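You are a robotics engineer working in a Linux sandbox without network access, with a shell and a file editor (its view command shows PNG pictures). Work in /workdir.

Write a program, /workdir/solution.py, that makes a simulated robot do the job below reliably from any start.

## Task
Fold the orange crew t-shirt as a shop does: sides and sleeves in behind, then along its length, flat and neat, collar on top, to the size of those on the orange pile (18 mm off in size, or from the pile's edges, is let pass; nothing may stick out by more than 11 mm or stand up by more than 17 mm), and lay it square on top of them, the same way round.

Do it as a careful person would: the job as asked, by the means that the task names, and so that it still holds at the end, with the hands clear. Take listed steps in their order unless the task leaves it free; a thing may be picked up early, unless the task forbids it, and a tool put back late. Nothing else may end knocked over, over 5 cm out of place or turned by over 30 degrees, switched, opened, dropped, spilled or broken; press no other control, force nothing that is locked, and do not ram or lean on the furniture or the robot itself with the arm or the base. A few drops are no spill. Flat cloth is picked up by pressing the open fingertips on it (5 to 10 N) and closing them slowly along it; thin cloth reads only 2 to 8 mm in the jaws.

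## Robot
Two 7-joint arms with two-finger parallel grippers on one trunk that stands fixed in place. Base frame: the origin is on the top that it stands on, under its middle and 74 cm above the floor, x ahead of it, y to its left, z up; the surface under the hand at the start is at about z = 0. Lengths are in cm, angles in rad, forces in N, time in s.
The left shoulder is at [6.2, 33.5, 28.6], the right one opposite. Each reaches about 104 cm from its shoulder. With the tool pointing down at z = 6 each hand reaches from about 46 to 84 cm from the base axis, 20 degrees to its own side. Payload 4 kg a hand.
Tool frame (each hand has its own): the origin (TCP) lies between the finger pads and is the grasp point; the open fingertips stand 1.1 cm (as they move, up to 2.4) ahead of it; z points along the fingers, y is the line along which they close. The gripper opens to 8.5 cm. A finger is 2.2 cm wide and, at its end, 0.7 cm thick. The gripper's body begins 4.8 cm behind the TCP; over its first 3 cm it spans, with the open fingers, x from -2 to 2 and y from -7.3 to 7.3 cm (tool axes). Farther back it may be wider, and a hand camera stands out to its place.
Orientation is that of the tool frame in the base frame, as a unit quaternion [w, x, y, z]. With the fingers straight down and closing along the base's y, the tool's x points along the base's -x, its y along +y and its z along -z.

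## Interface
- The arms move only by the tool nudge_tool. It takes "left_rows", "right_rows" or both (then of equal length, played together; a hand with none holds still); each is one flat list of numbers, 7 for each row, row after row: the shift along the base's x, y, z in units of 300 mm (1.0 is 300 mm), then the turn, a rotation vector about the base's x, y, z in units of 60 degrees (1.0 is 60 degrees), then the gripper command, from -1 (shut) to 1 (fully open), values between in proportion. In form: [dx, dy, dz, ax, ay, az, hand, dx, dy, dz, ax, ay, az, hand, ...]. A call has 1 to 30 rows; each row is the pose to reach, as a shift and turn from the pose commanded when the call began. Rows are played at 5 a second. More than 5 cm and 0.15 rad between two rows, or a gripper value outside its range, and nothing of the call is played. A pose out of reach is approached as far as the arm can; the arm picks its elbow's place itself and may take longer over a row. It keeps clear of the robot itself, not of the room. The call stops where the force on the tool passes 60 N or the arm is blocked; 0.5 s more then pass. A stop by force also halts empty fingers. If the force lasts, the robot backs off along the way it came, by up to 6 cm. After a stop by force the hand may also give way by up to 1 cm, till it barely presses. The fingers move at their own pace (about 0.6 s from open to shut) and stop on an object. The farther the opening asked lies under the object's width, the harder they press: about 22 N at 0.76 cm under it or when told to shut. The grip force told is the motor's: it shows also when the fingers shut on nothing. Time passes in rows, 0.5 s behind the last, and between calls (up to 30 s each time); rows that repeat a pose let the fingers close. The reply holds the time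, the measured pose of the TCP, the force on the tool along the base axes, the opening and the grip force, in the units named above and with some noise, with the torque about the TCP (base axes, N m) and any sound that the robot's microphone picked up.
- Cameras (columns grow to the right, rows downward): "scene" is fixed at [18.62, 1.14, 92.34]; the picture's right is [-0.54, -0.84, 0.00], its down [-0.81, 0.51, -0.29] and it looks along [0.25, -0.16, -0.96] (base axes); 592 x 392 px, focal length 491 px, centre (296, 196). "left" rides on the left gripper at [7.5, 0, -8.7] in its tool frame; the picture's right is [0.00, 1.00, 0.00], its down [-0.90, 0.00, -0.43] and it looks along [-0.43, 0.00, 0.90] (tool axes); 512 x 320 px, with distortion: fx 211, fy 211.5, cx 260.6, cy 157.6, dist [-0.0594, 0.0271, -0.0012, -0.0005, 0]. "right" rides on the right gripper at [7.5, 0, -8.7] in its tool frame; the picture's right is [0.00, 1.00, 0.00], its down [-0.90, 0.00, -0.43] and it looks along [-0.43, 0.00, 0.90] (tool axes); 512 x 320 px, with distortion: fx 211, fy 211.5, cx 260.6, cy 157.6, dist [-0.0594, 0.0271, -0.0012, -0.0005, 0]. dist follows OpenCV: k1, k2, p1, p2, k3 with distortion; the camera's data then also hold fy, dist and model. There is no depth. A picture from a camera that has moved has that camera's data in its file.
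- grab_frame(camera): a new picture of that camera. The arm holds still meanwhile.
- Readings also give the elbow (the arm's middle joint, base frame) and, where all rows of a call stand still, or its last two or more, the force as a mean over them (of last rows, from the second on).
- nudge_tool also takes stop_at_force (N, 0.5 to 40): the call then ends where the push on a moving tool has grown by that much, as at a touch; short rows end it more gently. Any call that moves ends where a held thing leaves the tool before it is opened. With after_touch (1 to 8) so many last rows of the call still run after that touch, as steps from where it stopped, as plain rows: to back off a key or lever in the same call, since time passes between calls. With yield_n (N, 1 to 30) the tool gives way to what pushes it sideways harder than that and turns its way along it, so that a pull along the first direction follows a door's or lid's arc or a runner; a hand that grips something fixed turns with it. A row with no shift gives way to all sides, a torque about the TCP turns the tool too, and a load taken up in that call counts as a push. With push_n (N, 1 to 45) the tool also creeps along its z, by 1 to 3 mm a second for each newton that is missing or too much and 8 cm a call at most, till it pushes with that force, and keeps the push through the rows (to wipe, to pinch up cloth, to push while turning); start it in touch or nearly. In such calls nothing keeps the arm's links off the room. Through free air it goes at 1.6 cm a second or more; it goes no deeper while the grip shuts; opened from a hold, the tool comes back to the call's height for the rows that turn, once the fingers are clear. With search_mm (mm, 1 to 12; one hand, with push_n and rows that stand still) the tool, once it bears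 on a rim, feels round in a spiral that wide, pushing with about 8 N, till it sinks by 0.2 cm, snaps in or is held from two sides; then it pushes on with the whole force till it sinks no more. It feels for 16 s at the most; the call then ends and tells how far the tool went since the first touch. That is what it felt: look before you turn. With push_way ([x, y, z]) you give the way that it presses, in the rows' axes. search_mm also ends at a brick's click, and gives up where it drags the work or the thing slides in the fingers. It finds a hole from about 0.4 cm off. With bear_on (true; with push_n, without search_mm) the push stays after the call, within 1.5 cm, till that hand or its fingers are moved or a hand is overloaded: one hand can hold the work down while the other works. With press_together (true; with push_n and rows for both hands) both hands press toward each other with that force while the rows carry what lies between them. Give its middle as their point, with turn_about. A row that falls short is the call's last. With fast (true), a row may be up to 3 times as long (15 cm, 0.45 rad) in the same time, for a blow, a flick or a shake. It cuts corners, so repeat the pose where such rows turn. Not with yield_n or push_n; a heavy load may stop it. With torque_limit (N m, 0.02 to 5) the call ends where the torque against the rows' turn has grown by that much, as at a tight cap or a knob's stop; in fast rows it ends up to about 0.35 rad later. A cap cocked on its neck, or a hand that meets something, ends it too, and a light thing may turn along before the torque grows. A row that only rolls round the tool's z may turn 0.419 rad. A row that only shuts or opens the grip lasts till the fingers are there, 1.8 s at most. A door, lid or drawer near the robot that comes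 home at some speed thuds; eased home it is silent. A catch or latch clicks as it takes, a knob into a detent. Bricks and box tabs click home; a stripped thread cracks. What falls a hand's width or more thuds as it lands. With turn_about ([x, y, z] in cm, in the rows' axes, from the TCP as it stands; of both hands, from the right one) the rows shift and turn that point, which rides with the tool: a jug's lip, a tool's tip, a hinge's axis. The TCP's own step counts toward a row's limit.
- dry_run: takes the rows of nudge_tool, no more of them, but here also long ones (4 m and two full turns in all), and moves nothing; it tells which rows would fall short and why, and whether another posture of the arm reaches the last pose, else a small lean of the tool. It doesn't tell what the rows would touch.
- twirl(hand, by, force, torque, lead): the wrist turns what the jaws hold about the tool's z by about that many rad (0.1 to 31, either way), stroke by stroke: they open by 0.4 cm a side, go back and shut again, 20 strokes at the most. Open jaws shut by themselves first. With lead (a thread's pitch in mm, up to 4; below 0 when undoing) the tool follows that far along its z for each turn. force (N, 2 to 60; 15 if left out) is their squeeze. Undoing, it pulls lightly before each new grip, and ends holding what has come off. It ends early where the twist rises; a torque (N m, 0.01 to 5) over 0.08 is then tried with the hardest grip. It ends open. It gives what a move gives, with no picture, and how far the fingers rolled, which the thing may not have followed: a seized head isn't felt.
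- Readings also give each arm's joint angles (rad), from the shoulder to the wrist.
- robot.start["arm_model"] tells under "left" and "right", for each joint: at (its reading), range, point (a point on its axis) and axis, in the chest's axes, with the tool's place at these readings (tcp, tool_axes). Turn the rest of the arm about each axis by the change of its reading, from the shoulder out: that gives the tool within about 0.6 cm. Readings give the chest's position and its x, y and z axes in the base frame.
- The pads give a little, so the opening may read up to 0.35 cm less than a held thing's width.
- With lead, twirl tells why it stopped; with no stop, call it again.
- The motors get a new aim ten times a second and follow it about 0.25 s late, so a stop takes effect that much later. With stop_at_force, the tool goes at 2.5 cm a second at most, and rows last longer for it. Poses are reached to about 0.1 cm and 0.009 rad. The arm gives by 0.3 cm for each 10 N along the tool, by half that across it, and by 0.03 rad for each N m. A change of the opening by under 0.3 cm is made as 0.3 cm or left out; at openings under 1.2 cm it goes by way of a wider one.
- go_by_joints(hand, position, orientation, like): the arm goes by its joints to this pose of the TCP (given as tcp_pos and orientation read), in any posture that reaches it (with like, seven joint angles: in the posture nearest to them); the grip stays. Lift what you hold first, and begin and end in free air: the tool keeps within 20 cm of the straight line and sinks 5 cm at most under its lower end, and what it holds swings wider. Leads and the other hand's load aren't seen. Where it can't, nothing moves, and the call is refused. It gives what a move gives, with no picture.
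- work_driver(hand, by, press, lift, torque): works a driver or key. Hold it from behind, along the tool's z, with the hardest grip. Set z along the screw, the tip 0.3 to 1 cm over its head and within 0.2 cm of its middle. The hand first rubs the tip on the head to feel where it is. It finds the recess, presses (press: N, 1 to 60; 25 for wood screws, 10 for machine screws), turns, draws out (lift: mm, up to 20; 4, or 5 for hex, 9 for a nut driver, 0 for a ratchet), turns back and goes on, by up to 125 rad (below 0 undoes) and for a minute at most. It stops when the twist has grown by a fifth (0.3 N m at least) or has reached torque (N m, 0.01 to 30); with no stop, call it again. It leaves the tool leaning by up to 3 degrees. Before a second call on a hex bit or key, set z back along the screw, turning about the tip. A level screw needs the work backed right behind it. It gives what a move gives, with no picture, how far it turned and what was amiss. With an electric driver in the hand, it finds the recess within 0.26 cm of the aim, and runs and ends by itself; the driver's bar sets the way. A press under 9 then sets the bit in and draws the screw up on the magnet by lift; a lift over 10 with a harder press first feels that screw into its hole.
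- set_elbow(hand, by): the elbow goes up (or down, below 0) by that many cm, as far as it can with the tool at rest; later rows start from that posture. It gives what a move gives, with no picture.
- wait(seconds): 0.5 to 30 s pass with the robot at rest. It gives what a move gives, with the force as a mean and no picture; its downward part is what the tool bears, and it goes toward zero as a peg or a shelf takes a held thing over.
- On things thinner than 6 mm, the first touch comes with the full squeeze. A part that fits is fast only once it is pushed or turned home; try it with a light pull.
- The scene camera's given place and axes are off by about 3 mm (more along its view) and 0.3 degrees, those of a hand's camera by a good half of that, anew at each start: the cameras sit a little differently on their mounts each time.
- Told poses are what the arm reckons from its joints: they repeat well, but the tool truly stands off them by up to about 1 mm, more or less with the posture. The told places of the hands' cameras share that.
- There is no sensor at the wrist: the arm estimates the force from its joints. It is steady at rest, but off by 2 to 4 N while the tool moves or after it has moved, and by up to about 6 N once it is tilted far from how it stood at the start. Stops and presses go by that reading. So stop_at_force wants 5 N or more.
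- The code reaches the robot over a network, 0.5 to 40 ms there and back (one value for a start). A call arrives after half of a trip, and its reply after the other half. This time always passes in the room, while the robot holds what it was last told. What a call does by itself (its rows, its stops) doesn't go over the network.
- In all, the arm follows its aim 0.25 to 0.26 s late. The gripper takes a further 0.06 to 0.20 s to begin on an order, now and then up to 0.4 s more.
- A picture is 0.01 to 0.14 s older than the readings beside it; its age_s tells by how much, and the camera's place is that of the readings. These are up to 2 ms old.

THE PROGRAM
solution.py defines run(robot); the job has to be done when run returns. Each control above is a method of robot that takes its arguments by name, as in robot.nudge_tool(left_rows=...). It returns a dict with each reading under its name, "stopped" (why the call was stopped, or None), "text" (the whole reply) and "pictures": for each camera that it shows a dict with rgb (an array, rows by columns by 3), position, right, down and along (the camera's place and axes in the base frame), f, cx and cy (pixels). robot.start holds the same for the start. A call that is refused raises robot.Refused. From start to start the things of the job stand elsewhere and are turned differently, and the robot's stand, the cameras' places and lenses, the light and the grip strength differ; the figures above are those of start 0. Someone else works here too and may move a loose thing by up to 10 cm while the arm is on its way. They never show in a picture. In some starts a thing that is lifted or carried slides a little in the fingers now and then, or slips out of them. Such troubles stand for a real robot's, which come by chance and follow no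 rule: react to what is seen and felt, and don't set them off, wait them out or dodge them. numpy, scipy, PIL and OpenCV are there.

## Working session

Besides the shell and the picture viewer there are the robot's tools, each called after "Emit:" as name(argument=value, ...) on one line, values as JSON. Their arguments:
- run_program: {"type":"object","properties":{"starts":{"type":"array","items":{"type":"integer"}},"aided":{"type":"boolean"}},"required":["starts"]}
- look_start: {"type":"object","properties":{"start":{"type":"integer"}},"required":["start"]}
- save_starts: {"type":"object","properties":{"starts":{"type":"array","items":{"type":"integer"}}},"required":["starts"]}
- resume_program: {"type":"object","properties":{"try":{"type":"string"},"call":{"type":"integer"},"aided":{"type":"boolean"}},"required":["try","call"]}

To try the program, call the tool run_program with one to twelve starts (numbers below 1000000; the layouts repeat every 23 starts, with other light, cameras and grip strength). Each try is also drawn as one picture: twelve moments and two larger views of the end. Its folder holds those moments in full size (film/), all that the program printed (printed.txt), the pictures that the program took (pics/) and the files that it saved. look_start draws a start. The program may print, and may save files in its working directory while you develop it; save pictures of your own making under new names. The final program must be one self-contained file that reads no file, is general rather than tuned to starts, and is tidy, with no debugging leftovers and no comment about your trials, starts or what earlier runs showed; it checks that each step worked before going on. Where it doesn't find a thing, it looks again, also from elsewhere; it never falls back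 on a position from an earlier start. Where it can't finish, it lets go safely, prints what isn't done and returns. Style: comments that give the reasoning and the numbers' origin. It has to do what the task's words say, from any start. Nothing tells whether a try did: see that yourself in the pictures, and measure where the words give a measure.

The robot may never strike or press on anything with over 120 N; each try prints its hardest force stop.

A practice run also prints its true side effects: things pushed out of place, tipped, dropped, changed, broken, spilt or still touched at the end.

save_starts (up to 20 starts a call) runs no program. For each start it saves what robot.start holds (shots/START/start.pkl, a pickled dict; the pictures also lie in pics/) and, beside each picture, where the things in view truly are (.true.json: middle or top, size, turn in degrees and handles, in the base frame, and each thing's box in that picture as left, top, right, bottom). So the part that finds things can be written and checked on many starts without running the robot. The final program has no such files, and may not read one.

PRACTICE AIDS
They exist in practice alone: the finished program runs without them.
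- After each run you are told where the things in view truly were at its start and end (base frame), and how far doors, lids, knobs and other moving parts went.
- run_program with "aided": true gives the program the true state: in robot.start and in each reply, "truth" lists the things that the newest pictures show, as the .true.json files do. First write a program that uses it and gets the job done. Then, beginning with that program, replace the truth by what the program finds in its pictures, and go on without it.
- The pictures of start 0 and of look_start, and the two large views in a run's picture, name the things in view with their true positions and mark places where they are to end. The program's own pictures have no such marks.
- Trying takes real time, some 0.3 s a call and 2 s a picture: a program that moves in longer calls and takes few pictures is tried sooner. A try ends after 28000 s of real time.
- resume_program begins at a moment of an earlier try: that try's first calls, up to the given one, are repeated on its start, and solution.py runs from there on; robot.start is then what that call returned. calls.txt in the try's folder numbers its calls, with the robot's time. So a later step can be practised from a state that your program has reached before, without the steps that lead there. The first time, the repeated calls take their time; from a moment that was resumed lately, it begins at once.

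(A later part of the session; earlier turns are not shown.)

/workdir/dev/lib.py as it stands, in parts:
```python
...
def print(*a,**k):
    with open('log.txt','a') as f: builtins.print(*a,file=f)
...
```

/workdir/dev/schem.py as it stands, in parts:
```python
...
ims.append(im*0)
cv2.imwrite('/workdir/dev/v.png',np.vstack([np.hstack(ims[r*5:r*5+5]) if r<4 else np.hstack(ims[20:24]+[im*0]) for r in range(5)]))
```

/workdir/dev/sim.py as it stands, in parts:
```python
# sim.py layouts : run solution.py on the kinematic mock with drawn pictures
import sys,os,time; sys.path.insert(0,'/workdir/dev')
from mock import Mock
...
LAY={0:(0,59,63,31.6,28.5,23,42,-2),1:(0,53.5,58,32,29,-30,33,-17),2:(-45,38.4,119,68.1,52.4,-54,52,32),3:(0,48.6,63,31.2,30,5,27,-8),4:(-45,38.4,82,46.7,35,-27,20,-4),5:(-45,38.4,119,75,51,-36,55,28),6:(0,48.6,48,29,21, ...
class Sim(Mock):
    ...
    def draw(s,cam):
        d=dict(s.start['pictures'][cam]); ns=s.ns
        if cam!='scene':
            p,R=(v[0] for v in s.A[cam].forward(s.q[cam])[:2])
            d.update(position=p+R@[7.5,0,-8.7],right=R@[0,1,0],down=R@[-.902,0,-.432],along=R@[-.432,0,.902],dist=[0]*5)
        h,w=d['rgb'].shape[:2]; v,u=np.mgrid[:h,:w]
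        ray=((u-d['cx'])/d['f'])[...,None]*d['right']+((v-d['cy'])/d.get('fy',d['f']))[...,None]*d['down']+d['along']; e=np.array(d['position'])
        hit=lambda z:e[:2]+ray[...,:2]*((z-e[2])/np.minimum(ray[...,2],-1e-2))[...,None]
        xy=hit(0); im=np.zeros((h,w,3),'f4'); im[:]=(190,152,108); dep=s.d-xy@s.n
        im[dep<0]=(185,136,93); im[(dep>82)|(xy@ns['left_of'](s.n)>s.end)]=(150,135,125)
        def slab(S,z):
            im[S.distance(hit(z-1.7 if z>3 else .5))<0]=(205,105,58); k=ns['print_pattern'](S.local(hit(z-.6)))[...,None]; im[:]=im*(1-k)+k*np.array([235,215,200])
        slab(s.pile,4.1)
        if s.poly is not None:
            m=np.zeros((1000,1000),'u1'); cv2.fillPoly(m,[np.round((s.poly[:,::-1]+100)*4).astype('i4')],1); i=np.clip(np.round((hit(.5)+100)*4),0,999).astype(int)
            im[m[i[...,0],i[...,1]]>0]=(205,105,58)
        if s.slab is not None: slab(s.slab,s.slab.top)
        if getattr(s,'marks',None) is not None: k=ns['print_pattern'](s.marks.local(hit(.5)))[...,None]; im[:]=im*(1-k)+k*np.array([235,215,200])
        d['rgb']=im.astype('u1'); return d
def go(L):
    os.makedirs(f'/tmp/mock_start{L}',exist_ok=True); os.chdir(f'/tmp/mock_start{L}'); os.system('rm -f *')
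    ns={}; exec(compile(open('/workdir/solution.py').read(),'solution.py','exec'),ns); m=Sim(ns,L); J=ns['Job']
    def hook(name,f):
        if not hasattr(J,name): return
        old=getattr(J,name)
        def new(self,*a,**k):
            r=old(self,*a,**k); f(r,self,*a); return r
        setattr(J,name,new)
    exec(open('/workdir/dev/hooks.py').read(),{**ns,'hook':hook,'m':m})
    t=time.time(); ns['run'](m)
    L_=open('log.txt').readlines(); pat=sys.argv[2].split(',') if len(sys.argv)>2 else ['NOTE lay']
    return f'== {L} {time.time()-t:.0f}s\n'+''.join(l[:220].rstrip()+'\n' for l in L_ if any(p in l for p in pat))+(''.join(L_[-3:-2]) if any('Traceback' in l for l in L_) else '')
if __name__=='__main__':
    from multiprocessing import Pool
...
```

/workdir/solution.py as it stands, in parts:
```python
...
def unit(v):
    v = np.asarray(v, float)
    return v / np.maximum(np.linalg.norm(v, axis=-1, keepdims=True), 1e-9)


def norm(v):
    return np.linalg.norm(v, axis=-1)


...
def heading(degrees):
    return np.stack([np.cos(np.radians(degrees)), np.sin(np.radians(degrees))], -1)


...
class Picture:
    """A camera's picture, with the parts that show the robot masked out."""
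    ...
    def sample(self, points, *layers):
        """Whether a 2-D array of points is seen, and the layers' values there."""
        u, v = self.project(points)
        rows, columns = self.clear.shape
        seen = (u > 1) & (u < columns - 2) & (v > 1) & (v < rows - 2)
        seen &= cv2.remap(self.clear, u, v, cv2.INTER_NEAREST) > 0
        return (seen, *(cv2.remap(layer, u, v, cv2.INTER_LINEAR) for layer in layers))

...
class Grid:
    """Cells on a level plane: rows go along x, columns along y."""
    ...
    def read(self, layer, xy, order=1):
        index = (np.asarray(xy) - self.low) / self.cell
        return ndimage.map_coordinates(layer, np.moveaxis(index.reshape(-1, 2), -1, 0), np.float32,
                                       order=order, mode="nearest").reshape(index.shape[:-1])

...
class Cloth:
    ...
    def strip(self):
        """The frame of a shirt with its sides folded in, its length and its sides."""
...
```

Emit:
run_program(starts=[644,645,646,647,648,649,650,651,652,653])

```text
start 644: the program ran to its end; ended at 1190 s after 574 calls; force stops 0; side effects: none; picture: runs/099_start644/film.png
truly, at the start (base frame, cm): orange crew t-shirt middle [42.4, -1.8, 3.0], its own corners (two of the hem, then the upper outer ends) [[50.2, -3.7, 0.2], [43.5, 1.1, 0.5], [43.5, 6.8, 0.1], [48.0, -10.6, 0.1]], the middle of its top edge [32.5, 0.6, 0.9], 18% lying open; folded orange t-shirt middle [31.6, 28.5, 3.1], turned 113.0 degrees; folded orange t-shirt middle [30.8, 27.5, 1.0], turned 111.0 degrees
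truly, at the end (base frame, cm): orange crew t-shirt middle [32.3, 28.5, 5.3], its own corners (two of the hem, then the upper outer ends) [[24.5, 19.7, 5.3], [22.2, 28.0, 4.3], [27.8, 23.8, 5.7], [28.1, 28.0, 4.6]], the middle of its top edge [21.3, 24.0, 4.3], 28% lying open; folded orange t-shirt middle [31.6, 28.5, 3.1], turned 113.0 degrees; folded orange t-shirt middle [30.8, 27.5, 1.0], turned 111.0 degrees
   65 s: drawing the shirt out by one point
   98 s: drawing the shirt out by one point
  133 s: drawing the shirt out by one point
  167 s: drawing the shirt out by one point
  203 s: spreading the shirt by opposite corners
  238 s: spreading the shirt by one side
  276 s: spreading the shirt by one side
  319 s: spreading the shirt by one side
  360 s: drawing the shirt out by one point
  393 s: drawing the shirt out by one point
  425 s: drawing the shirt out by one point
  454 s: drawing the shirt out by one point
  483 s: spreading the shirt by opposite corners
  519 s: spreading the shirt by one side
  557 s: spreading the shirt by one side
  596 s: drawing the shirt out by one point
  629 s: drawing the shirt out by one point
  662 s: drawing the shirt out by one point
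  698 s: drawing the shirt out by one point
  731 s: spreading the shirt by one side
  770 s: spreading the shirt by one side
  804 s: spreading the shirt by one side
  843 s: drawing the shirt out by one point
  878 s: drawing the shirt out by one point
  914 s: spreading the shirt by opposite corners
  950 s: spreading the shirt by one side
  992 s: folding the sides in
 1035 s: folding the shirt along its length
 1079 s: folded, it measures [25.  21.9] cm; the pile [24.7 21.7] cm
 1085 s: sliding the shirt
 1105 s: folded, it measures [24.6 21.5] cm; the pile [24.7 21.7] cm
 1105 s: drawing the shirt onto the pile
 1146 s: it stands up by 2.65 cm and over the pile's edges by [-0.   1.2  0.6 -0. ] cm
 1190 s: it stands up by 1.45 cm and over the pile's edges by [-0.   1.1  0.4  0.2] cm
 1190 s: collar, right, fold and left are [-0.3  1.1  0.4  0.2] cm off, the print 4 degrees
 1190 s: done: the shirt lies folded on the pile

start 645: the program ran to its end; ended at 3052 s after 1567 calls; force stops 0; side effects: none; picture: runs/099_start645/film.png
truly, at the start (base frame, cm): orange crew t-shirt middle [33.5, -16.7, 3.0], its own corners (two of the hem, then the upper outer ends) [[41.5, -17.5, 0.2], [34.2, -13.6, 0.5], [33.4, -8.0, 0.1], [40.4, -24.6, 0.1]], the middle of its top edge [23.4, -15.8, 0.9], 18% lying open; folded orange t-shirt middle [31.4, 28.7, 3.1], turned 63.0 degrees; folded orange t-shirt middle [30.4, 28.3, 1.0], turned 60.0 degrees
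truly, at the end (base frame, cm): orange crew t-shirt middle [31.6, 27.4, 5.3], its own corners (two of the hem, then the upper outer ends) [[17.6, 27.6, 5.0], [25.6, 31.4, 4.3], [27.8, 29.5, 5.7], [25.3, 30.7, 5.6]], the middle of its top edge [22.7, 34.2, 4.7], 27% lying open; folded orange t-shirt middle [31.6, 29.1, 3.1], turned 63.0 degrees; folded orange t-shirt middle [30.5, 28.5, 1.0], turned 60.0 degrees
out by one point
 1571 s: spreading the shirt by opposite corners
 1601 s: spreading the shirt by one side
 1639 s: spreading the shirt by one side
 1674 s: folding the sides in
 1716 s: sliding the shirt
 1744 s: folding the shirt along its length
 1794 s: folded, it measures [23.  22.1] cm; the pile [24.5 21.5] cm
 1794 s: that is not neat or not of the pile's size; the shirt is folded anew
 1800 s: drawing the shirt out by one point
 1832 s: drawing the shirt out by one point
 1864 s: spreading the shirt by opposite corners
 1898 s: spreading the shirt by one side
 1919 s: that did not work: the fingers hold no cloth
 1937 s: spreading the shirt by one side
 1957 s: that did not work: the fingers hold no cloth
 1972 s: opening the side folds again
 2003 s: spreading the shirt by one side
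 2048 s: spreading the shirt by one side
 2085 s: spreading the shirt by one side
 2119 s: drawing the shirt out by one point
 2146 s: drawing the shirt out by one point
 2180 s: drawing the shirt out by one point
 2212 s: drawing the shirt out by one point
 2244 s: spreading the shirt by opposite corners
 2288 s: spreading the shirt by one side
 2321 s: spreading the shirt by one side
 2358 s: spreading the shirt by one side
 2394 s: spreading the shirt by one side
 2432 s: drawing the shirt out by one point
 2463 s: drawing the shirt out by one point
 2493 s: drawing the shirt out by one point
 2522 s: spreading the shirt by opposite corners
 2556 s: spreading the shirt by one side
 2601 s: spreading the shirt by one side
 2639 s: folding the sides in
 2681 s: folding the shirt along its length
 2728 s: folded, it measures [24.4 23. ] cm; the pile [24.5 21.5] cm
 2728 s: sliding the shirt
 2754 s: folded, it measures [24.  22.8] cm; the pile [24.5 21.5] cm
 2761 s: drawing the shirt onto the pile
 2826 s: it stands up by 3.35 cm and over the pile's edges by [-0.   2.2 -0.   0.8] cm
 2885 s: it stands up by 2.25 cm and over the pile's edges by [-0.   2.  -0.   0.6] cm
 2940 s: it stands up by 1.55 cm and over the pile's edges by [-0.   2.6  0.1  0.3] cm
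 2980 s: it stands up by 2.55 cm and over the pile's edges by [-0.   1.8  0.2  0.3] cm
 3024 s: it stands up by 1.65 cm and over the pile's edges by [-0.   2.9  0.  -0. ] cm
 3052 s: it stands up by 1.45 cm and over the pile's edges by [-0.   2.8  0.   0.1] cm
 3052 s: collar, right, fold and left are [-0.9  2.8 -0.3 -0.2] cm off, the print -1 degrees
 3052 s: NOT DONE: the shirt lies on the pile, but not neatly enough

start 646: the program ran to its end; ended at 1830 s after 969 calls; force stops 0; side effects: none; picture: runs/099_start646/film.png
truly, at the start (base frame, cm): orange crew t-shirt middle [51.8, 32.3, 3.0], its own corners (two of the hem, then the upper outer ends) [[55.1, 25.0, 0.2], [54.7, 33.3, 0.5], [59.2, 36.8, 0.1], [48.4, 22.4, 0.1]], the middle of its top edge [47.4, 41.5, 0.9], 18% lying open; folded orange t-shirt middle [68.1, 52.4, 3.1], turned 36.0 degrees; folded orange t-shirt middle [67.7, 53.4, 1.0], turned 33.0 degrees
truly, at the end (base frame, cm): orange crew t-shirt middle [69.4, 51.9, 5.3], its own corners (two of the hem, then the upper outer ends) [[54.3, 57.1, 3.4], [65.3, 63.0, 4.5], [64.2, 51.6, 5.0], [70.3, 58.0, 5.7]], the middle of its top edge [63.1, 61.5, 5.0], 26% lying open; folded orange t-shirt middle [68.9, 53.0, 3.1], turned 36.0 degrees; folded orange t-shirt middle [67.9, 53.5, 1.0], turned 34.0 degrees
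 the shirt by one side
  687 s: folding the sides in
  728 s: opening the side folds again
  768 s: spreading the shirt by one side
  807 s: folding the sides in
  849 s: sliding the shirt
  879 s: folding the shirt along its length
  925 s: folded, it measures [24.  21.6] cm; the pile [24.4 21.5] cm
  928 s: sliding the shirt
  945 s: folded, it measures [23.9 21.5] cm; the pile [24.3 21.9] cm
  945 s: sliding the shirt
  961 s: folded, it measures [23.7 21.4] cm; the pile [24.3 21.9] cm
  961 s: drawing the shirt onto the pile
  998 s: it stands up by 3.95 cm and over the pile's edges by [-0. -0. -0.  0.] cm
 1028 s: it stands up by 2.55 cm and over the pile's edges by [ 0.  -0.  -0.   0.4] cm
 1055 s: it stands up by 2.55 cm and over the pile's edges by [-0.  -0.  -0.   0.6] cm
 1077 s: it stands up by 2.35 cm and over the pile's edges by [-0. -0. -0.  1.] cm
 1101 s: it stands up by 2.65 cm and over the pile's edges by [-0.  -0.  -0.   1.2] cm
 1128 s: it stands up by 2.55 cm and over the pile's edges by [-0.  -0.  -0.   1.5] cm
 1128 s: collar, right, fold and left are [-0.9 -1.4 -0.4  1.5] cm off, the print -1 degrees
 1128 s: that is not neat enough; the shirt is taken off again
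 1128 s: drawing the shirt out by one point
 1169 s: drawing the shirt out by one point
 1202 s: drawing the shirt out by one point
 1233 s: drawing the shirt out by one point
 1263 s: spreading the shirt by opposite corners
 1311 s: spreading the shirt by one side
 1346 s: spreading the shirt by one side
 1382 s: spreading the shirt by one side
 1412 s: spreading the shirt by one side
 1459 s: drawing the shirt out by one point
 1487 s: drawing the shirt out by one point
 1520 s: drawing the shirt out by one point
 1552 s: spreading the shirt by one side
 1594 s: spreading the shirt by one side
 1638 s: folding the sides in
 1676 s: folding the shirt along its length
 1723 s: folded, it measures [23.9 21. ] cm; the pile [24.3 21.9] cm
 1723 s: sliding the shirt
 1746 s: folded, it measures [23.9 20.7] cm; the pile [24.3 21.9] cm
 1750 s: sliding the shirt
 1763 s: folded, it measures [23.9 20.7] cm; the pile [24.3 22.2] cm
 1763 s: drawing the shirt onto the pile
 1799 s: it stands up by 2.85 cm and over the pile's edges by [-0.   0.9  0.4 -0. ] cm
 1830 s: it stands up by 1.45 cm and over the pile's edges by [-0.   0.9  0.3 -0. ] cm
 1830 s: collar, right, fold and left are [-1.   0.9 -0.1 -0. ] cm off, the print -1 degrees
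 1830 s: done: the shirt lies folded on the pile

start 647: the program ran to its end; ended at 3053 s after 1579 calls; force stops 0; side effects: none; picture: runs/099_start647/film.png
truly, at the start (base frame, cm): orange crew t-shirt middle [27.2, -7.8, 3.0], its own corners (two of the hem, then the upper outer ends) [[35.0, -9.6, 0.2], [28.2, -4.9, 0.5], [28.0, 0.8, 0.1], [33.0, -16.5, 0.1]], the middle of its top edge [17.2, -5.8, 0.9], 18% lying open; folded orange t-shirt middle [31.2, 30.0, 3.1], turned 95.0 degrees
truly, at the end (base frame, cm): orange crew t-shirt middle [32.2, 29.8, 5.2], its own corners (two of the hem, then the upper outer ends) [[21.1, 22.7, 5.1], [22.2, 35.3, 4.3], [28.8, 28.5, 5.5], [26.7, 31.3, 4.8]], the middle of its top edge [21.1, 31.2, 4.5], 29% lying open; folded orange t-shirt middle [31.2, 30.4, 3.1], turned 94.0 degrees; folded orange t-shirt middle [30.0, 29.4, 1.0], turned 92.0 degrees
 1382 s: drawing the shirt out by one point
 1416 s: drawing the shirt out by one point
 1442 s: that did not work: the pose was not reached
 1455 s: drawing the shirt out by one point
 1488 s: spreading the shirt by opposite corners
 1520 s: drawing the shirt out by one point
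 1555 s: spreading the shirt by opposite corners
 1588 s: spreading the shirt by one side
 1622 s: drawing the shirt out by one point
 1659 s: drawing the shirt out by one point
 1690 s: spreading the shirt by opposite corners
 1723 s: spreading the shirt by one side
 1764 s: spreading the shirt by one side
 1798 s: folding the sides in
 1839 s: opening the side folds again
 1882 s: spreading the shirt by one side
 1937 s: spreading the shirt by one side
 1971 s: drawing the shirt out by one point
 2010 s: drawing the shirt out by one point
 2042 s: spreading the shirt by opposite corners
 2075 s: drawing the shirt out by one point
 2109 s: spreading the shirt by opposite corners
 2140 s: spreading the shirt by one side
 2188 s: drawing the shirt out by one point
 2219 s: drawing the shirt out by one point
 2248 s: drawing the shirt out by one point
 2277 s: drawing the shirt out by one point
 2307 s: spreading the shirt by opposite corners
 2339 s: drawing the shirt out by one point
 2371 s: drawing the shirt out by one point
 2402 s: drawing the shirt out by one point
 2436 s: spreading the shirt by opposite corners
 2482 s: drawing the shirt out by one point
 2516 s: spreading the shirt by opposite corners
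 2553 s: spreading the shirt by one side
 2589 s: folding the sides in
 2629 s: opening the side folds again
 2668 s: folding the sides in
 2711 s: sliding the shirt
 2740 s: folding the shirt along its length
 2790 s: folded, it measures [24.2 23.2] cm; the pile [24.8 21.8] cm
 2797 s: sliding the shirt
 2816 s: folded, it measures [24.  22.8] cm; the pile [24.7 21.8] cm
 2816 s: drawing the shirt onto the pile
 2857 s: it stands up by 2.45 cm and over the pile's edges by [-0.   1.3 -0.   1.6] cm
 2938 s: it stands up by 2.15 cm and over the pile's edges by [-0.   0.6  0.3  0.9] cm
 2977 s: it stands up by 1.35 cm and over the pile's edges by [-0.   1.1  0.2  0.9] cm
 3023 s: it stands up by 1.95 cm and over the pile's edges by [-0.   0.6  0.3  0.9] cm
 3053 s: it stands up by 0.00 cm and over the pile's edges by [-0.   1.3  0.1  0.7] cm
 3053 s: collar, right, fold and left are [-0.8  1.3 -0.5  0.7] cm off, the print -4 degrees
 3053 s: done: the shirt lies folded on the pile

start 648: the program ran to its end; ended at 2187 s after 1029 calls; force stops 0; side effects: none; picture: runs/099_start648/film.png
truly, at the start (base frame, cm): orange crew t-shirt middle [19.6, -3.7, 3.0], its own corners (two of the hem, then the upper outer ends) [[24.4, -10.1, 0.2], [22.2, -2.1, 0.5], [25.8, 2.3, 0.1], [18.4, -14.1, 0.1]], the middle of its top edge [13.3, 4.3, 0.9], 18% lying open; folded orange t-shirt middle [46.7, 35.0, 3.1], turned 63.0 degrees; folded orange t-shirt middle [45.1, 34.7, 1.0], turned 61.0 degrees
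truly, at the end (base frame, cm): orange crew t-shirt middle [48.0, 36.3, 5.3], its own corners (two of the hem, then the upper outer ends) [[34.4, 38.1, 5.0], [42.7, 47.0, 4.5], [43.6, 38.9, 4.8], [44.5, 38.9, 5.5]], the middle of its top edge [38.5, 42.4, 5.3], 28% lying open; folded orange t-shirt middle [46.9, 36.1, 3.1], turned 58.0 degrees; folded orange t-shirt middle [45.3, 35.8, 1.0], turned 57.0 degrees; parts bin middle [31.1, 72.8, 6.3], turned 47.0 degrees
 s: drawing the shirt onto the pile
  639 s: it stands up by 3.05 cm and over the pile's edges by [-0.   1.1  0.1  1.3] cm
  687 s: it stands up by 0.00 cm and over the pile's edges by [-0.  -0.   0.3  2.3] cm
  699 s: it stands up by 0.00 cm and over the pile's edges by [-0.  -0.   0.3  2.3] cm
  711 s: it stands up by 0.00 cm and over the pile's edges by [-0.  -0.   0.3  2.3] cm
  711 s: collar, right, fold and left are [-0.6 -0.  -0.1  2.3] cm off, the print -1 degrees
  711 s: that is not neat enough; the shirt is taken off again
  711 s: drawing the shirt out by one point
  742 s: drawing the shirt out by one point
  777 s: spreading the shirt by opposite corners
  812 s: spreading the shirt by one side
  852 s: spreading the shirt by one side
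  887 s: spreading the shirt by one side
  931 s: spreading the shirt by one side
  972 s: drawing the shirt out by one point
 1008 s: spreading the shirt by opposite corners
 1050 s: spreading the shirt by one side
 1134 s: spreading the shirt by one side
 1181 s: spreading the shirt by one side
 1227 s: drawing the shirt out by one point
 1268 s: drawing the shirt out by one point
 1316 s: drawing the shirt out by one point
 1352 s: spreading the shirt by opposite corners
 1396 s: spreading the shirt by one side
 1438 s: spreading the shirt by one side
 1480 s: spreading the shirt by one side
 1522 s: drawing the shirt out by one point
 1556 s: spreading the shirt by opposite corners
 1600 s: spreading the shirt by one side
 1645 s: spreading the shirt by one side
 1686 s: folding the sides in
 1732 s: opening the side folds again
 1780 s: drawing the shirt out by one point
 1818 s: drawing the shirt out by one point
 1847 s: spreading the shirt by opposite corners
 1888 s: spreading the shirt by one side
 1936 s: folding the sides in
 1982 s: sliding the shirt
 2023 s: folding the shirt along its length
 2082 s: folded, it measures [23.7 22.1] cm; the pile [24.3 21.4] cm
 2082 s: sliding the shirt
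 2102 s: folded, it measures [23.7 21.9] cm; the pile [24.3 21.4] cm
 2105 s: sliding the shirt
 2118 s: folded, it measures [23.6 22. ] cm; the pile [24.2 21.4] cm
 2118 s: drawing the shirt onto the pile
 2152 s: it stands up by 2.45 cm and over the pile's edges by [-0.   0.2 -0.   0.7] cm
 2186 s: it stands up by 0.00 cm and over the pile's edges by [-0.   0.2  0.2  1. ] cm
 2186 s: collar, right, fold and left are [-0.9 -0.9 -0.4  1. ] cm off, the print 1 degrees
 2186 s: done: the shirt lies folded on the pile

start 649: the program ran to its end; ended at 778 s after 358 calls; force stops 0; side effects: none; picture: runs/099_start649/film.png
truly, at the start (base frame, cm): orange crew t-shirt middle [55.5, 28.2, 3.0], its own corners (two of the hem, then the upper outer ends) [[56.4, 20.2, 0.2], [58.6, 28.2, 0.5], [63.9, 30.2, 0.1], [49.2, 19.8, 0.1]], the middle of its top edge [54.2, 38.3, 0.9], 18% lying open
truly, at the end (base frame, cm): orange crew t-shirt middle [74.4, 49.3, 5.3], its own corners (two of the hem, then the upper outer ends) [[60.2, 51.9, 4.6], [67.4, 58.3, 6.0], [71.8, 52.9, 4.7], [71.5, 53.4, 4.8]], the middle of its top edge [65.6, 56.8, 5.4], 27% lying open; folded orange t-shirt middle [74.5, 50.3, 3.1], turned 56.0 degrees; folded orange t-shirt middle [72.8, 50.1, 1.0], turned 54.0 degrees
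   64 s: drawing the shirt out by one point
   96 s: drawing the shirt out by one point
  128 s: spreading the shirt by opposite corners
  170 s: folding the sides in
  214 s: folding the shirt along its length
  265 s: folded, it measures [24.  19.8] cm; the pile [24.5 21.6] cm
  265 s: that is not neat or not of the pile's size; the shirt is folded anew
  274 s: drawing the shirt out by one point
  309 s: drawing the shirt out by one point
  343 s: drawing the shirt out by one point
  377 s: drawing the shirt out by one point
  411 s: drawing the shirt out by one point
  444 s: drawing the shirt out by one point
  481 s: spreading the shirt by opposite corners
  519 s: spreading the shirt by one side
  553 s: folding the sides in
  594 s: folding the shirt along its length
  644 s: folded, it measures [24.7 21.1] cm; the pile [24.5 21.6] cm
  644 s: sliding the shirt
  668 s: folded, it measures [24.6 21. ] cm; the pile [24.5 21.6] cm
  671 s: sliding the shirt
  687 s: folded, it measures [24.4 21.1] cm; the pile [24.5 21.5] cm
  687 s: drawing the shirt onto the pile
  720 s: it stands up by 1.95 cm and over the pile's edges by [ 0.4  0.1 -0.   0.8] cm
  754 s: it stands up by 1.55 cm and over the pile's edges by [ 0.4  0.5 -0.   0.4] cm
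  778 s: it stands up by 0.00 cm and over the pile's edges by [ 0.4  1.2 -0.  -0. ] cm
  778 s: collar, right, fold and left are [-0.6  1.2 -0.2 -0.2] cm off, the print -4 degrees
  778 s: done: the shirt lies folded on the pile

start 650: the program ran to its end; ended at 2660 s after 1249 calls; force stops 0; side effects: none; picture: runs/099_start650/film.png
truly, at the start (base frame, cm): orange crew t-shirt middle [27.4, -27.3, 3.0], its own corners (two of the hem, then the upper outer ends) [[35.4, -26.4, 0.2], [27.4, -24.2, 0.5], [25.4, -18.9, 0.1], [35.8, -33.6, 0.1]], the middle of its top edge [17.3, -28.7, 0.9], 18% lying open; folded orange t-shirt middle [28.4, 20.9, 3.1], turned 94.0 degrees
truly, at the end (base frame, cm): orange crew t-shirt middle [37.2, -38.9, 0.9], its own corners (two of the hem, then the upper outer ends) [[48.0, -13.7, 0.8], [37.6, -31.7, 1.6], [45.9, -66.8, 0.7], [17.2, -26.3, 0.5]], the middle of its top edge [24.8, -53.2, 0.7], 58% lying open; folded orange t-shirt middle [28.4, 20.9, 3.1], turned 94.0 degrees; folded orange t-shirt middle [27.3, 20.3, 1.0], turned 91.0 degrees
de
  618 s: spreading the shirt by one side
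  648 s: folding the sides in
  692 s: opening the side folds again
  732 s: folding the sides in
  778 s: opening the side folds again
  817 s: folding the sides in
  856 s: opening the side folds again
  909 s: spreading the shirt by one side
  941 s: drawing the shirt out by one point
  977 s: drawing the shirt out by one point
 1012 s: drawing the shirt out by one point
 1043 s: drawing the shirt out by one point
 1074 s: spreading the shirt by opposite corners
 1111 s: spreading the shirt by one side
 1155 s: spreading the shirt by one side
 1193 s: spreading the shirt by one side
 1231 s: spreading the shirt by one side
 1265 s: drawing the shirt out by one point
 1296 s: drawing the shirt out by one point
 1329 s: drawing the shirt out by one point
 1363 s: spreading the shirt by opposite corners
 1395 s: spreading the shirt by one side
 1439 s: folding the sides in
 1485 s: drawing the shirt out by one point
 1528 s: drawing the shirt out by one point
 1561 s: spreading the shirt by opposite corners
 1595 s: spreading the shirt by one side
 1631 s: spreading the shirt by one side
 1671 s: spreading the shirt by one side
 1717 s: spreading the shirt by one side
 1756 s: drawing the shirt out by one point
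 1791 s: drawing the shirt out by one point
 1823 s: drawing the shirt out by one point
 1855 s: drawing the shirt out by one point
 1886 s: drawing the shirt out by one point
 1918 s: drawing the shirt out by one point
 1952 s: drawing the shirt out by one point
 1984 s: spreading the shirt by opposite corners
 2016 s: drawing the shirt out by one point
 2052 s: drawing the shirt out by one point
 2076 s: that did not work: the pose was not reached
 2092 s: opening the side folds again
 2136 s: drawing the shirt out by one point
 2168 s: drawing the shirt out by one point
 2200 s: drawing the shirt out by one point
 2230 s: spreading the shirt by opposite corners
 2266 s: drawing the shirt out by one point
 2300 s: spreading the shirt by opposite corners
 2331 s: spreading the shirt by one side
 2364 s: spreading the shirt by one side
 2407 s: spreading the shirt by one side
 2448 s: spreading the shirt by one side
 2490 s: folding the sides in
 2529 s: drawing the shirt out by one point
 2572 s: drawing the shirt out by one point
 2602 s: drawing the shirt out by one point
 2632 s: spreading the shirt by opposite corners
 2660 s: NOT DONE: the shirt would not come out neat enough, and is not on the pile

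start 651: the program ran to its end; ended at 1335 s after 743 calls; force stops 0; side effects: none; picture: runs/099_start651/film.png
truly, at the start (base frame, cm): orange crew t-shirt middle [42.5, 20.8, 3.0], its own corners (two of the hem, then the upper outer ends) [[44.7, 13.1, 0.2], [45.6, 21.3, 0.5], [50.5, 24.1, 0.1], [37.6, 11.5, 0.1]], the middle of its top edge [39.6, 30.6, 0.9], 18% lying open
truly, at the end (base frame, cm): orange crew t-shirt middle [72.0, 48.7, 5.2], its own corners (two of the hem, then the upper outer ends) [[56.8, 49.7, 5.3], [64.9, 56.9, 5.1], [65.5, 53.0, 5.2], [72.9, 52.6, 5.1]], the middle of its top edge [62.3, 55.8, 4.8], 29% lying open; folded orange t-shirt middle [70.3, 47.8, 3.1], turned 53.0 degrees; folded orange t-shirt middle [69.0, 48.5, 1.0], turned 48.0 degrees
the shirt out by one point
   94 s: drawing the shirt out by one point
  126 s: spreading the shirt by opposite corners
  167 s: spreading the shirt by one side
  203 s: folding the sides in
  244 s: sliding the shirt
  274 s: folding the shirt along its length
  319 s: folded, it measures [23.9 22.3] cm; the pile [24.5 21.6] cm
  319 s: sliding the shirt
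  341 s: folded, it measures [23.6 22.4] cm; the pile [24.5 21.6] cm
  344 s: sliding the shirt
  358 s: folded, it measures [23.8 22.3] cm; the pile [24.6 21.6] cm
  358 s: drawing the shirt onto the pile
  392 s: it stands up by 2.45 cm and over the pile's edges by [-0.   2.1  0.3  1.4] cm
  466 s: it stands up by 1.95 cm and over the pile's edges by [-0.   1.4  0.2  1.4] cm
  536 s: it stands up by 1.85 cm and over the pile's edges by [-0.   1.   0.3  1.6] cm
  610 s: it stands up by 1.65 cm and over the pile's edges by [-0.   0.9  0.3  1.6] cm
  639 s: it stands up by 0.00 cm and over the pile's edges by [-0.   0.6  0.3  2.3] cm
  639 s: collar, right, fold and left are [-0.6  0.6 -0.8  2.3] cm off, the print 9 degrees
  639 s: that is not neat enough; the shirt is taken off again
  639 s: drawing the shirt out by one point
  672 s: drawing the shirt out by one point
  704 s: drawing the shirt out by one point
  740 s: drawing the shirt out by one point
  775 s: spreading the shirt by opposite corners
  814 s: folding the sides in
  850 s: opening the side folds again
  885 s: spreading the shirt by one side
  923 s: spreading the shirt by one side
  962 s: folding the sides in
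 1006 s: sliding the shirt
 1038 s: folding the shirt along its length
 1087 s: folded, it measures [24.7 22.1] cm; the pile [24.6 21.6] cm
 1090 s: sliding the shirt
 1108 s: folded, it measures [24.4 21.9] cm; the pile [24.6 21.5] cm
 1108 s: sliding the shirt
 1129 s: folded, it measures [24.3 22.1] cm; the pile [24.6 21.5] cm
 1129 s: drawing the shirt onto the pile
 1164 s: it stands up by 2.45 cm and over the pile's edges by [-0.   0.3 -0.   1.8] cm
 1219 s: it stands up by 2.35 cm and over the pile's edges by [ 0.1  0.1 -0.   2. ] cm
 1261 s: it stands up by 1.95 cm and over the pile's edges by [-0.  -0.  -0.   2.4] cm
 1307 s: it stands up by 2.15 cm and over the pile's edges by [0.2 0.4 0.3 1.5] cm
 1335 s: it stands up by 1.35 cm and over the pile's edges by [0.2 0.2 0.3 1.5] cm
 1335 s: collar, right, fold and left are [-1.1 -1.4  0.1  1.5] cm off, the print 4 degrees
 1335 s: done: the shirt lies folded on the pile

start 652: the program ran to its end; ended at 671 s after 314 calls; force stops 0; side effects: crew tee on the floor; picture: runs/099_start652/film.png
truly, at the start (base frame, cm): orange crew t-shirt middle [17.5, 57.6, 3.0], its own corners (two of the hem, then the upper outer ends) [[25.4, 56.3, 0.2], [18.3, 60.6, 0.5], [17.9, 66.2, 0.1], [23.8, 49.2, 0.1]], the middle of its top edge [7.4, 59.1, 0.9], 18% lying open
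truly, at the end (base frame, cm): orange crew t-shirt middle [42.4, 42.1, -72.8], its own corners (two of the hem, then the upper outer ends) [[47.7, 18.3, -73.1], [37.9, 22.2, -73.8], [31.7, 56.9, -73.6], [55.5, 51.8, -73.9]], the middle of its top edge [42.6, 61.8, -71.4], 43% lying open; folded orange t-shirt middle [15.3, 85.2, 3.1], turned 93.0 degrees; folded orange t-shirt middle [14.3, 84.5, 1.0], turned 91.0 degrees
   67 s: drawing the shirt out by one point
   99 s: drawing the shirt out by one point
  129 s: spreading the shirt by opposite corners
  180 s: drawing the shirt out by one point
  218 s: drawing the shirt out by one point
  252 s: spreading the shirt by opposite corners
  289 s: drawing the shirt out by one point
  319 s: spreading the shirt by opposite corners
  362 s: drawing the shirt out by one point
  393 s: spreading the shirt by opposite corners
  439 s: drawing the shirt out by one point
  474 s: drawing the shirt out by one point
  508 s: spreading the shirt by opposite corners
  543 s: spreading the shirt by one side
  600 s: spreading the shirt by one side
  671 s: NOT DONE: the shirt is nowhere on the top

start 653: the program ran to its end; ended at 720 s after 363 calls; force stops 0; side effects: none; picture: runs/099_start653/film.png
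truly, at the start (base frame, cm): orange crew t-shirt middle [35.7, 13.9, 3.0], its own corners (two of the hem, then the upper outer ends) [[38.8, 6.4, 0.2], [38.7, 14.7, 0.5], [43.3, 18.0, 0.1], [31.9, 4.1, 0.1]], the middle of its top edge [31.7, 23.2, 0.9], 18% lying open; folded orange t-shirt middle [51.9, 40.8, 3.1], turned 19.0 degrees; folded orange t-shirt middle [50.9, 41.2, 1.0], turned 16.0 degrees
truly, at the end (base frame, cm): orange crew t-shirt middle [52.3, 39.5, 5.3], its own corners (two of the hem, then the upper outer ends) [[39.6, 48.0, 5.1], [50.5, 51.0, 4.6], [48.4, 43.4, 4.7], [52.0, 42.8, 5.9]], the middle of its top edge [49.7, 50.7, 5.4], 28% lying open; folded orange t-shirt middle [52.4, 40.9, 3.1], turned 19.0 degrees; folded orange t-shirt middle [51.0, 41.2, 1.0], turned 16.0 degrees; parts bin middle [38.2, 87.0, 6.3], turned 47.0 degrees
   61 s: drawing the shirt out by one point
  100 s: drawing the shirt out by one point
  132 s: spreading the shirt by opposite corners
  168 s: spreading the shirt by one side
  211 s: folding the sides in
  251 s: sliding the shirt
  299 s: opening the side folds again
  338 s: folding the sides in
  380 s: sliding the shirt
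  428 s: opening the side folds again
  474 s: folding the sides in
  518 s: folding the shirt along its length
  566 s: folded, it measures [23.8 21.6] cm; the pile [24.3 21.5] cm
  566 s: sliding the shirt
  590 s: folded, it measures [24.  21.9] cm; the pile [24.3 21.5] cm
  597 s: drawing the shirt onto the pile
  632 s: it stands up by 2.65 cm and over the pile's edges by [-0.   0.8  0.9  1. ] cm
  692 s: it stands up by 2.75 cm and over the pile's edges by [-0.   1.2  0.9  0.4] cm
  720 s: it stands up by 0.00 cm and over the pile's edges by [-0.   1.   0.9  0.7] cm
  720 s: collar, right, fold and left are [-1.   1.   0.9  0.7] cm off, the print 4 degrees
  720 s: done: the shirt lies folded on the pile
```

```bash
cd /workdir; for d in runs/099_start*; do echo "== $d L$(( ${d##*start} % 23 ))"; python3 - $d <<'X'
import sys,re
m={'drawing the shirt out':'L','opposite':'D','one side':'S','sides in':'F','opening':'R','sliding':'s','along its length':'T','onto the pile':'P','did not work':'!','folded anew':'x','taken off':'X','done:':' OK','NOT DONE':' NO'}
o=''
for l in open(sys.argv[1]+'/printed.txt'):
    for k,v in m.items():
        if k in l: o+=v;break
print(o)
X
done; ls runs/099_start644 runs/099_start644/pics | head -20; head -20 runs/099_start644/calls.txt | cut -c1-300
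```

```text
== runs/099_start644 L0
LLLLDSSSLLLLDSSLLLLSSSLLDSFTsP OK
== runs/099_start645 L1
LLDLDSFsTssPXLLLLLLDSFTssPXLxLLLDSSFsTxLLDS!S!RSSSLLLLDSSSSLLLDSSFTsP NO
== runs/099_start646 L2
LLDSFTsPXLLLDSSSFRSFsTssPXLLLLDSSSSLLLSSFTssP OK
== runs/099_start647 L3
LLDSFTxLLLDSLDSFFRFsRFsRFsTsPXLLL!LDLDSLLDSSFRSSLLDLDSLLLLDLLLDLDSFRFsTsP OK
== runs/099_start648 L4
LLLDLDSFRFssTsPXLLDSSSSLDSSSLLLDSSSLDSSFRLLDSFsTssP OK
== runs/099_start649 L5
LLDFTxLLLLLLDSFTssP OK
== runs/099_start650 L6
LLLLLLLLDSFLLDSSFRFRFRSLLLLDSSSSLLLDSFLLDSSSSLLLLLLLDLL!RLLLDLDSSSSFLLLD NO
== runs/099_start651 L7
LLDSFsTssPXLLLLDFRSSFsTssP OK
== runs/099_start652 L8
LLDLLDLDLDLLDSS NO
== runs/099_start653 L9
LLDSFsRFsRFTsP OK
runs/099_start644:
calls.txt
film
film.png
pics
printed.txt
solution.py

runs/099_start644/pics:
000_left.json
000_left.png
000_right.json
000_right.png
000_scene.json
000_scene.png
006_left.json
006_left.png
007_right.json
007_right.png
009_right.json
1 2.2 s set_elbow
2 9.8 s go_by_joints
3 21.3 s go_by_joints
4 21.3 s grab_frame
5 21.3 s grab_frame
6 24.4 s go_by_joints
7 24.5 s grab_frame
8 28.1 s go_by_joints
9 28.1 s grab_frame
10 61.6 s go_by_joints
11 64.8 s go_by_joints
12 64.8 s grab_frame
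13 64.8 s grab_frame
14 69.5 s go_by_joints
15 69.6 s grab_frame
16 71.3 s nudge_tool
17 72.8 s nudge_tool
18 77.5 s nudge_tool
19 82.8 s nudge_tool
20 83.9 s nudge_tool
```

```bash
cd /workdir; cat runs/099_start644/pics/012_left.json; ls runs/099_start652/pics | grep png | tr '\n' ' '; tail -45 runs/099_start652/calls.txt | tr '\n' ';'; diff old/src_098b/f_hands.py src/f_hands.py | cut -c1-150
```

```text
000_left.png 000_right.png 000_scene.png 005_right.png 008_left.png 010_left.png 015_left.png 016_right.png 020_left.png 033_left.png 034_right.png 038_left.png 051_left.png 052_right.png 056_left.png 057_right.png 080_left.png 081_right.png 085_left.png 086_right.png 087_scene.png 090_right.png 094_left.png 106_left.png 107_right.png 111_right.png 122_left.png 123_right.png 127_right.png 128_left.png 145_left.png 146_right.png 148_right.png 159_left.png 160_right.png 164_right.png 165_left.png 186_left.png 187_right.png 189_right.png 200_left.png 201_right.png 205_right.png 206_left.png 225_left.png 226_right.png 229_left.png 240_left.png 241_right.png 245_right.png 256_left.png 257_right.png 260_right.png 261_left.png 278_left.png 279_right.png 283_right.png 284_left.png 301_left.png 302_right.png 306_left.png 307_right.png 325_left.png 326_right.png 330_left.png 331_right.png 334_left.png 335_right.png 337_left.png 340_left.png 341_right.png 344_left.png 345_right.png 348_left.png 349_right.png 351_left.png 353_left.png 270 614.3 s nudge_tool;271 615.8 s nudge_tool;272 618.6 s nudge_tool;273 619.4 s nudge_tool;274 620.1 s nudge_tool;275 621.0 s nudge_tool;276 621.7 s nudge_tool;277 622.4 s nudge_tool;278 623.1 s nudge_tool;279 623.9 s nudge_tool;280 624.6 s nudge_tool;281 628.4 s nudge_tool;282 629.5 s nudge_tool;283 630.5 s nudge_tool;284 631.8 s nudge_tool;285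 634.8 s go_by_joints;286 638.0 s go_by_joints;287 638.0 s grab_frame;288 638.0 s grab_frame;289 641.9 s go_by_joints;290 643.8 s go_by_joints;291 643.8 s grab_frame;292 643.8 s grab_frame;293 646.1 s go_by_joints;294 649.4 s go_by_joints;295 649.5 s grab_frame;296 649.5 s grab_frame;297 654.1 s go_by_joints;298 654.1 s grab_frame;299 658.5 s go_by_joints;300 659.2 s go_by_joints;301 659.3 s grab_frame;302 659.3 s grab_frame;303 661.0 s go_by_joints;304 661.7 s go_by_joints;305 661.8 s grab_frame;306 661.8 s grab_frame;307 663.4 s go_by_joints;308 664.1 s go_by_joints;309 664.2 s grab_frame;310 664.2 s grab_frame;311 668.4 s go_by_joints;312 668.4 s grab_frame;313 671.0 s go_by_joints;314 671.0 s grab_frame;75,76c75,78
<     def __init__(self, rig, bench, span, paths, judge, slant=0.0):
<         self.span, self.slant, self.paths = span, slant, [stops for stops, _ in paths]
---
>     def __init__(self, purpose, bench, span, paths, judge, slant=0.0):
>         rig = bench.rig
>         self.purpose, self.span, self.slant = purpose, span, slant
>         self.paths = [stops for stops, _ in paths]
147a150,152
>     def tell(self, words):
>         print(f"{self.rig.reply['time']:5.0f} s: {words}")
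> 
339d343
<         self.note("lay", options[index // count][0], frame.origin, round(bearing(frame.first)), round(bearing(-frame.second)), kind.paths[kind.path[
412d415
<         self.note("slide", orders[index // len(price)], shift[index % len(price)], turn[index % len(price)], plan.cost, prices[index % len(price)], 
416a420
>         self.tell("sliding the shirt")
456,458d459
< 
<     def note(self, *words):
<         passcat: runs/099_start644/pics/012_left.json: No such file or directory
```

View /workdir/runs/099_start652/film.png

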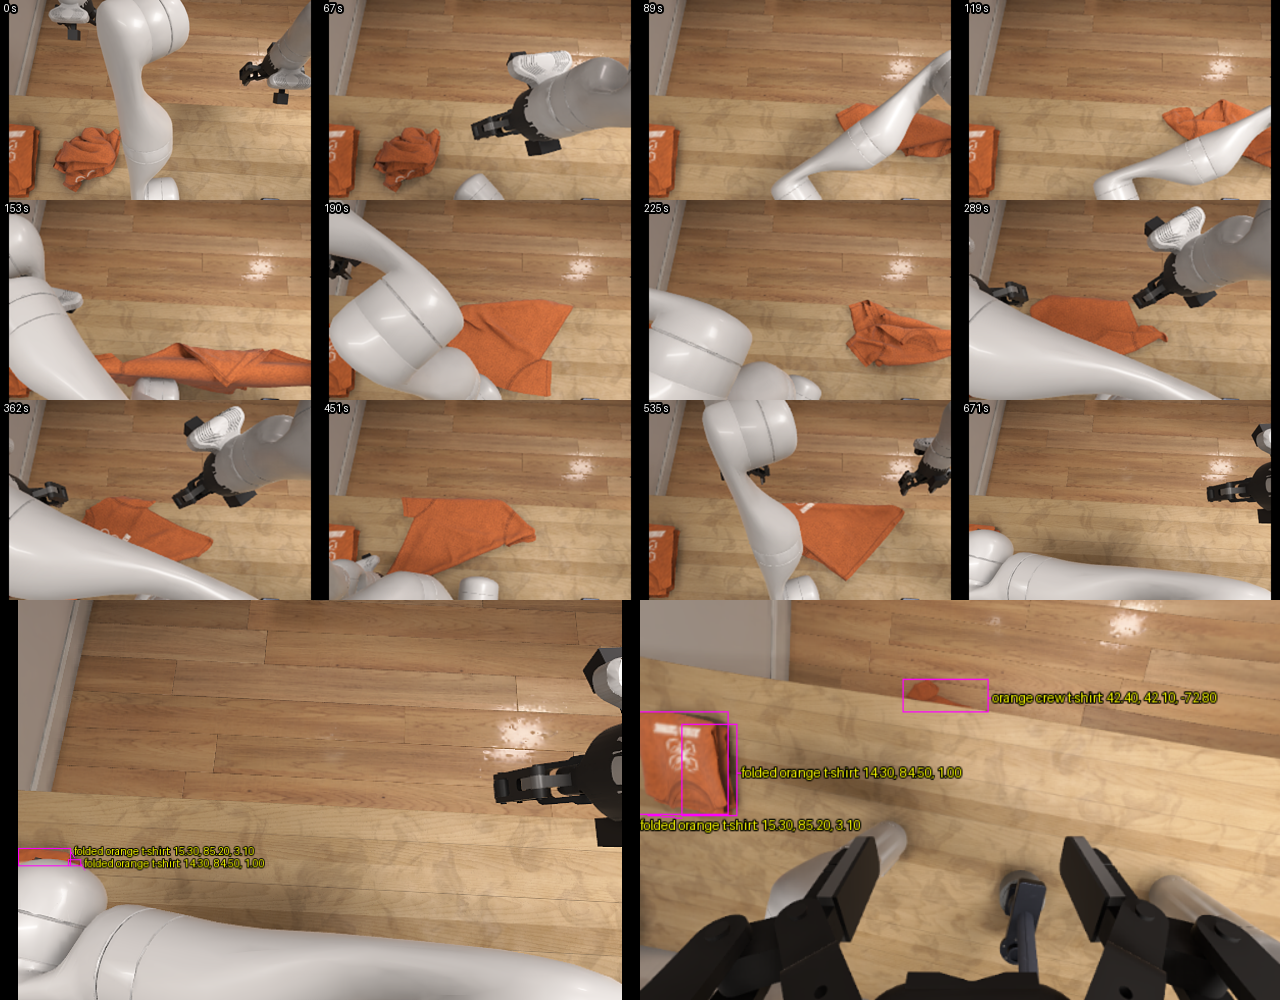

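```bash
cd /workdir; cat runs/099_start652/pics/278_left.json | tr -d '\n ' | cut -c1-900; echo; cat > dev/t60.py <<'X'
# sheet of looks of a tidy run: t60.py rundir [from to] 
import sys,glob,json,re,numpy as np,cv2
sys.path.insert(0,'/workdir/dev')
from sim import LAY
ns={}; exec(open('/workdir/solution.py').read(),ns); globals().update({k:ns[k] for k in('Picture','Grid','unit','norm','heading')})
def looks(d):
    fs=sorted(glob.glob(d+'/pics/*.png'),key=lambda f:int(re.findall(r'(\d+)_\w+\.png',f)[0]))[3:]
    T=[float(l.split()[1]) for l in open(d+'/calls.txt') if 'grab_frame' in l]
    P=[]
    for f,t in zip(fs,T):
        j=json.load(open(f[:-3]+'json')); P.append((t,f,j))
    ev=[(float(l.split(' s:')[0]),l.split(' s:')[1].strip()) for l in open(d+'/printed.txt') if ' s:' in l]
    out=[]
    for t,w in ev:
        k=[c for key,c in {'drawing the shirt out':'L','opposite':'D','one side':'S','sides in':'F','opening':'R','sliding':'s','along its length':'T','onto the pile':'P','NOT DONE':'NO'}.items() if key in w]
        if not k: continue
        g=[p for p in P if t-16<p[0]<=t+.6 and 'scene' not in p[1] and p[2]['position'][2]>38][-2:]
        out.append((k[0],t,g))
    return out
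def tile(g,L,label,cell=.6):
    a,dd=LAY[L][:2]; n=heading(a); c=n*(dd-22)+ns['left_of'](n)*({8:22}.get(L,0) if a==0 else 38)
    G=Grid((-38,-68),(38,68),cell); xy=c+G.xy[...,:1]*n+G.xy[...,1:]*ns['left_of'](n); P=np.concatenate([xy,np.full((*G.shape,1),.5)],-1)
    rgb=np.zeros((*G.shape,3)); ws=np.zeros(G.shape)+1e-30
    for t,f,j in g:
        p=Picture(dict(j,rgb=cv2.imread(f)),'left',{}); seen,cc=p.sample(P,p.rgb); w=seen*(unit(p.eye-P)[...,2]/norm(p.eye-P)*50)**12; rgb+=cc*w[...,None]; ws+=w
    im=np.ascontiguousarray((rgb/ws[...,None])[::-1,::-1].astype('u1')); cv2.putText(im,label,(2,12),0,.42,(255,255,255),1); return im
if __name__=='__main__':
    T=[]
    for arg in sys.argv[1:]:
        s,*r=arg.split(':'); d=glob.glob(f'/workdir/runs/*_start{s}')[-1]; Lk=looks(d); a,b=(int(x) for x in r) if r else (0,999)
        T+=[tile(g,int(s)%23,f'{s} {i} next {k}') for i,(k,t,g) in list(enumerate(Lk))[a:b]]
    n=7; T+=[T[0]*0]*(-len(T)%n); cv2.imwrite('/workdir/dev/v.png',np.vstack([np.hstack(T[i:i+n]) for i in range(0,len(T),n)]))
X
cd dev; export OMP_NUM_THREADS=1; time python3 t60.py 652 644:0:28 645:30:58
```

```text
{"position":[20.9,36.05,57.93],"right":[0.0014,-1.0,0.0016],"down":[-0.9663,-0.0009,0.2573],"along":[-0.2573,-0.0019,-0.9663],"f":211.0,"cx":260.6,"cy":157.6,"fy":211.5,"dist":[-0.0594,0.0271,-0.0012,-0.0005,0],"model":"radial","age_s":0.095}

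real	0m2.460s
user	0m1.853s
sys	0m0.214s
```

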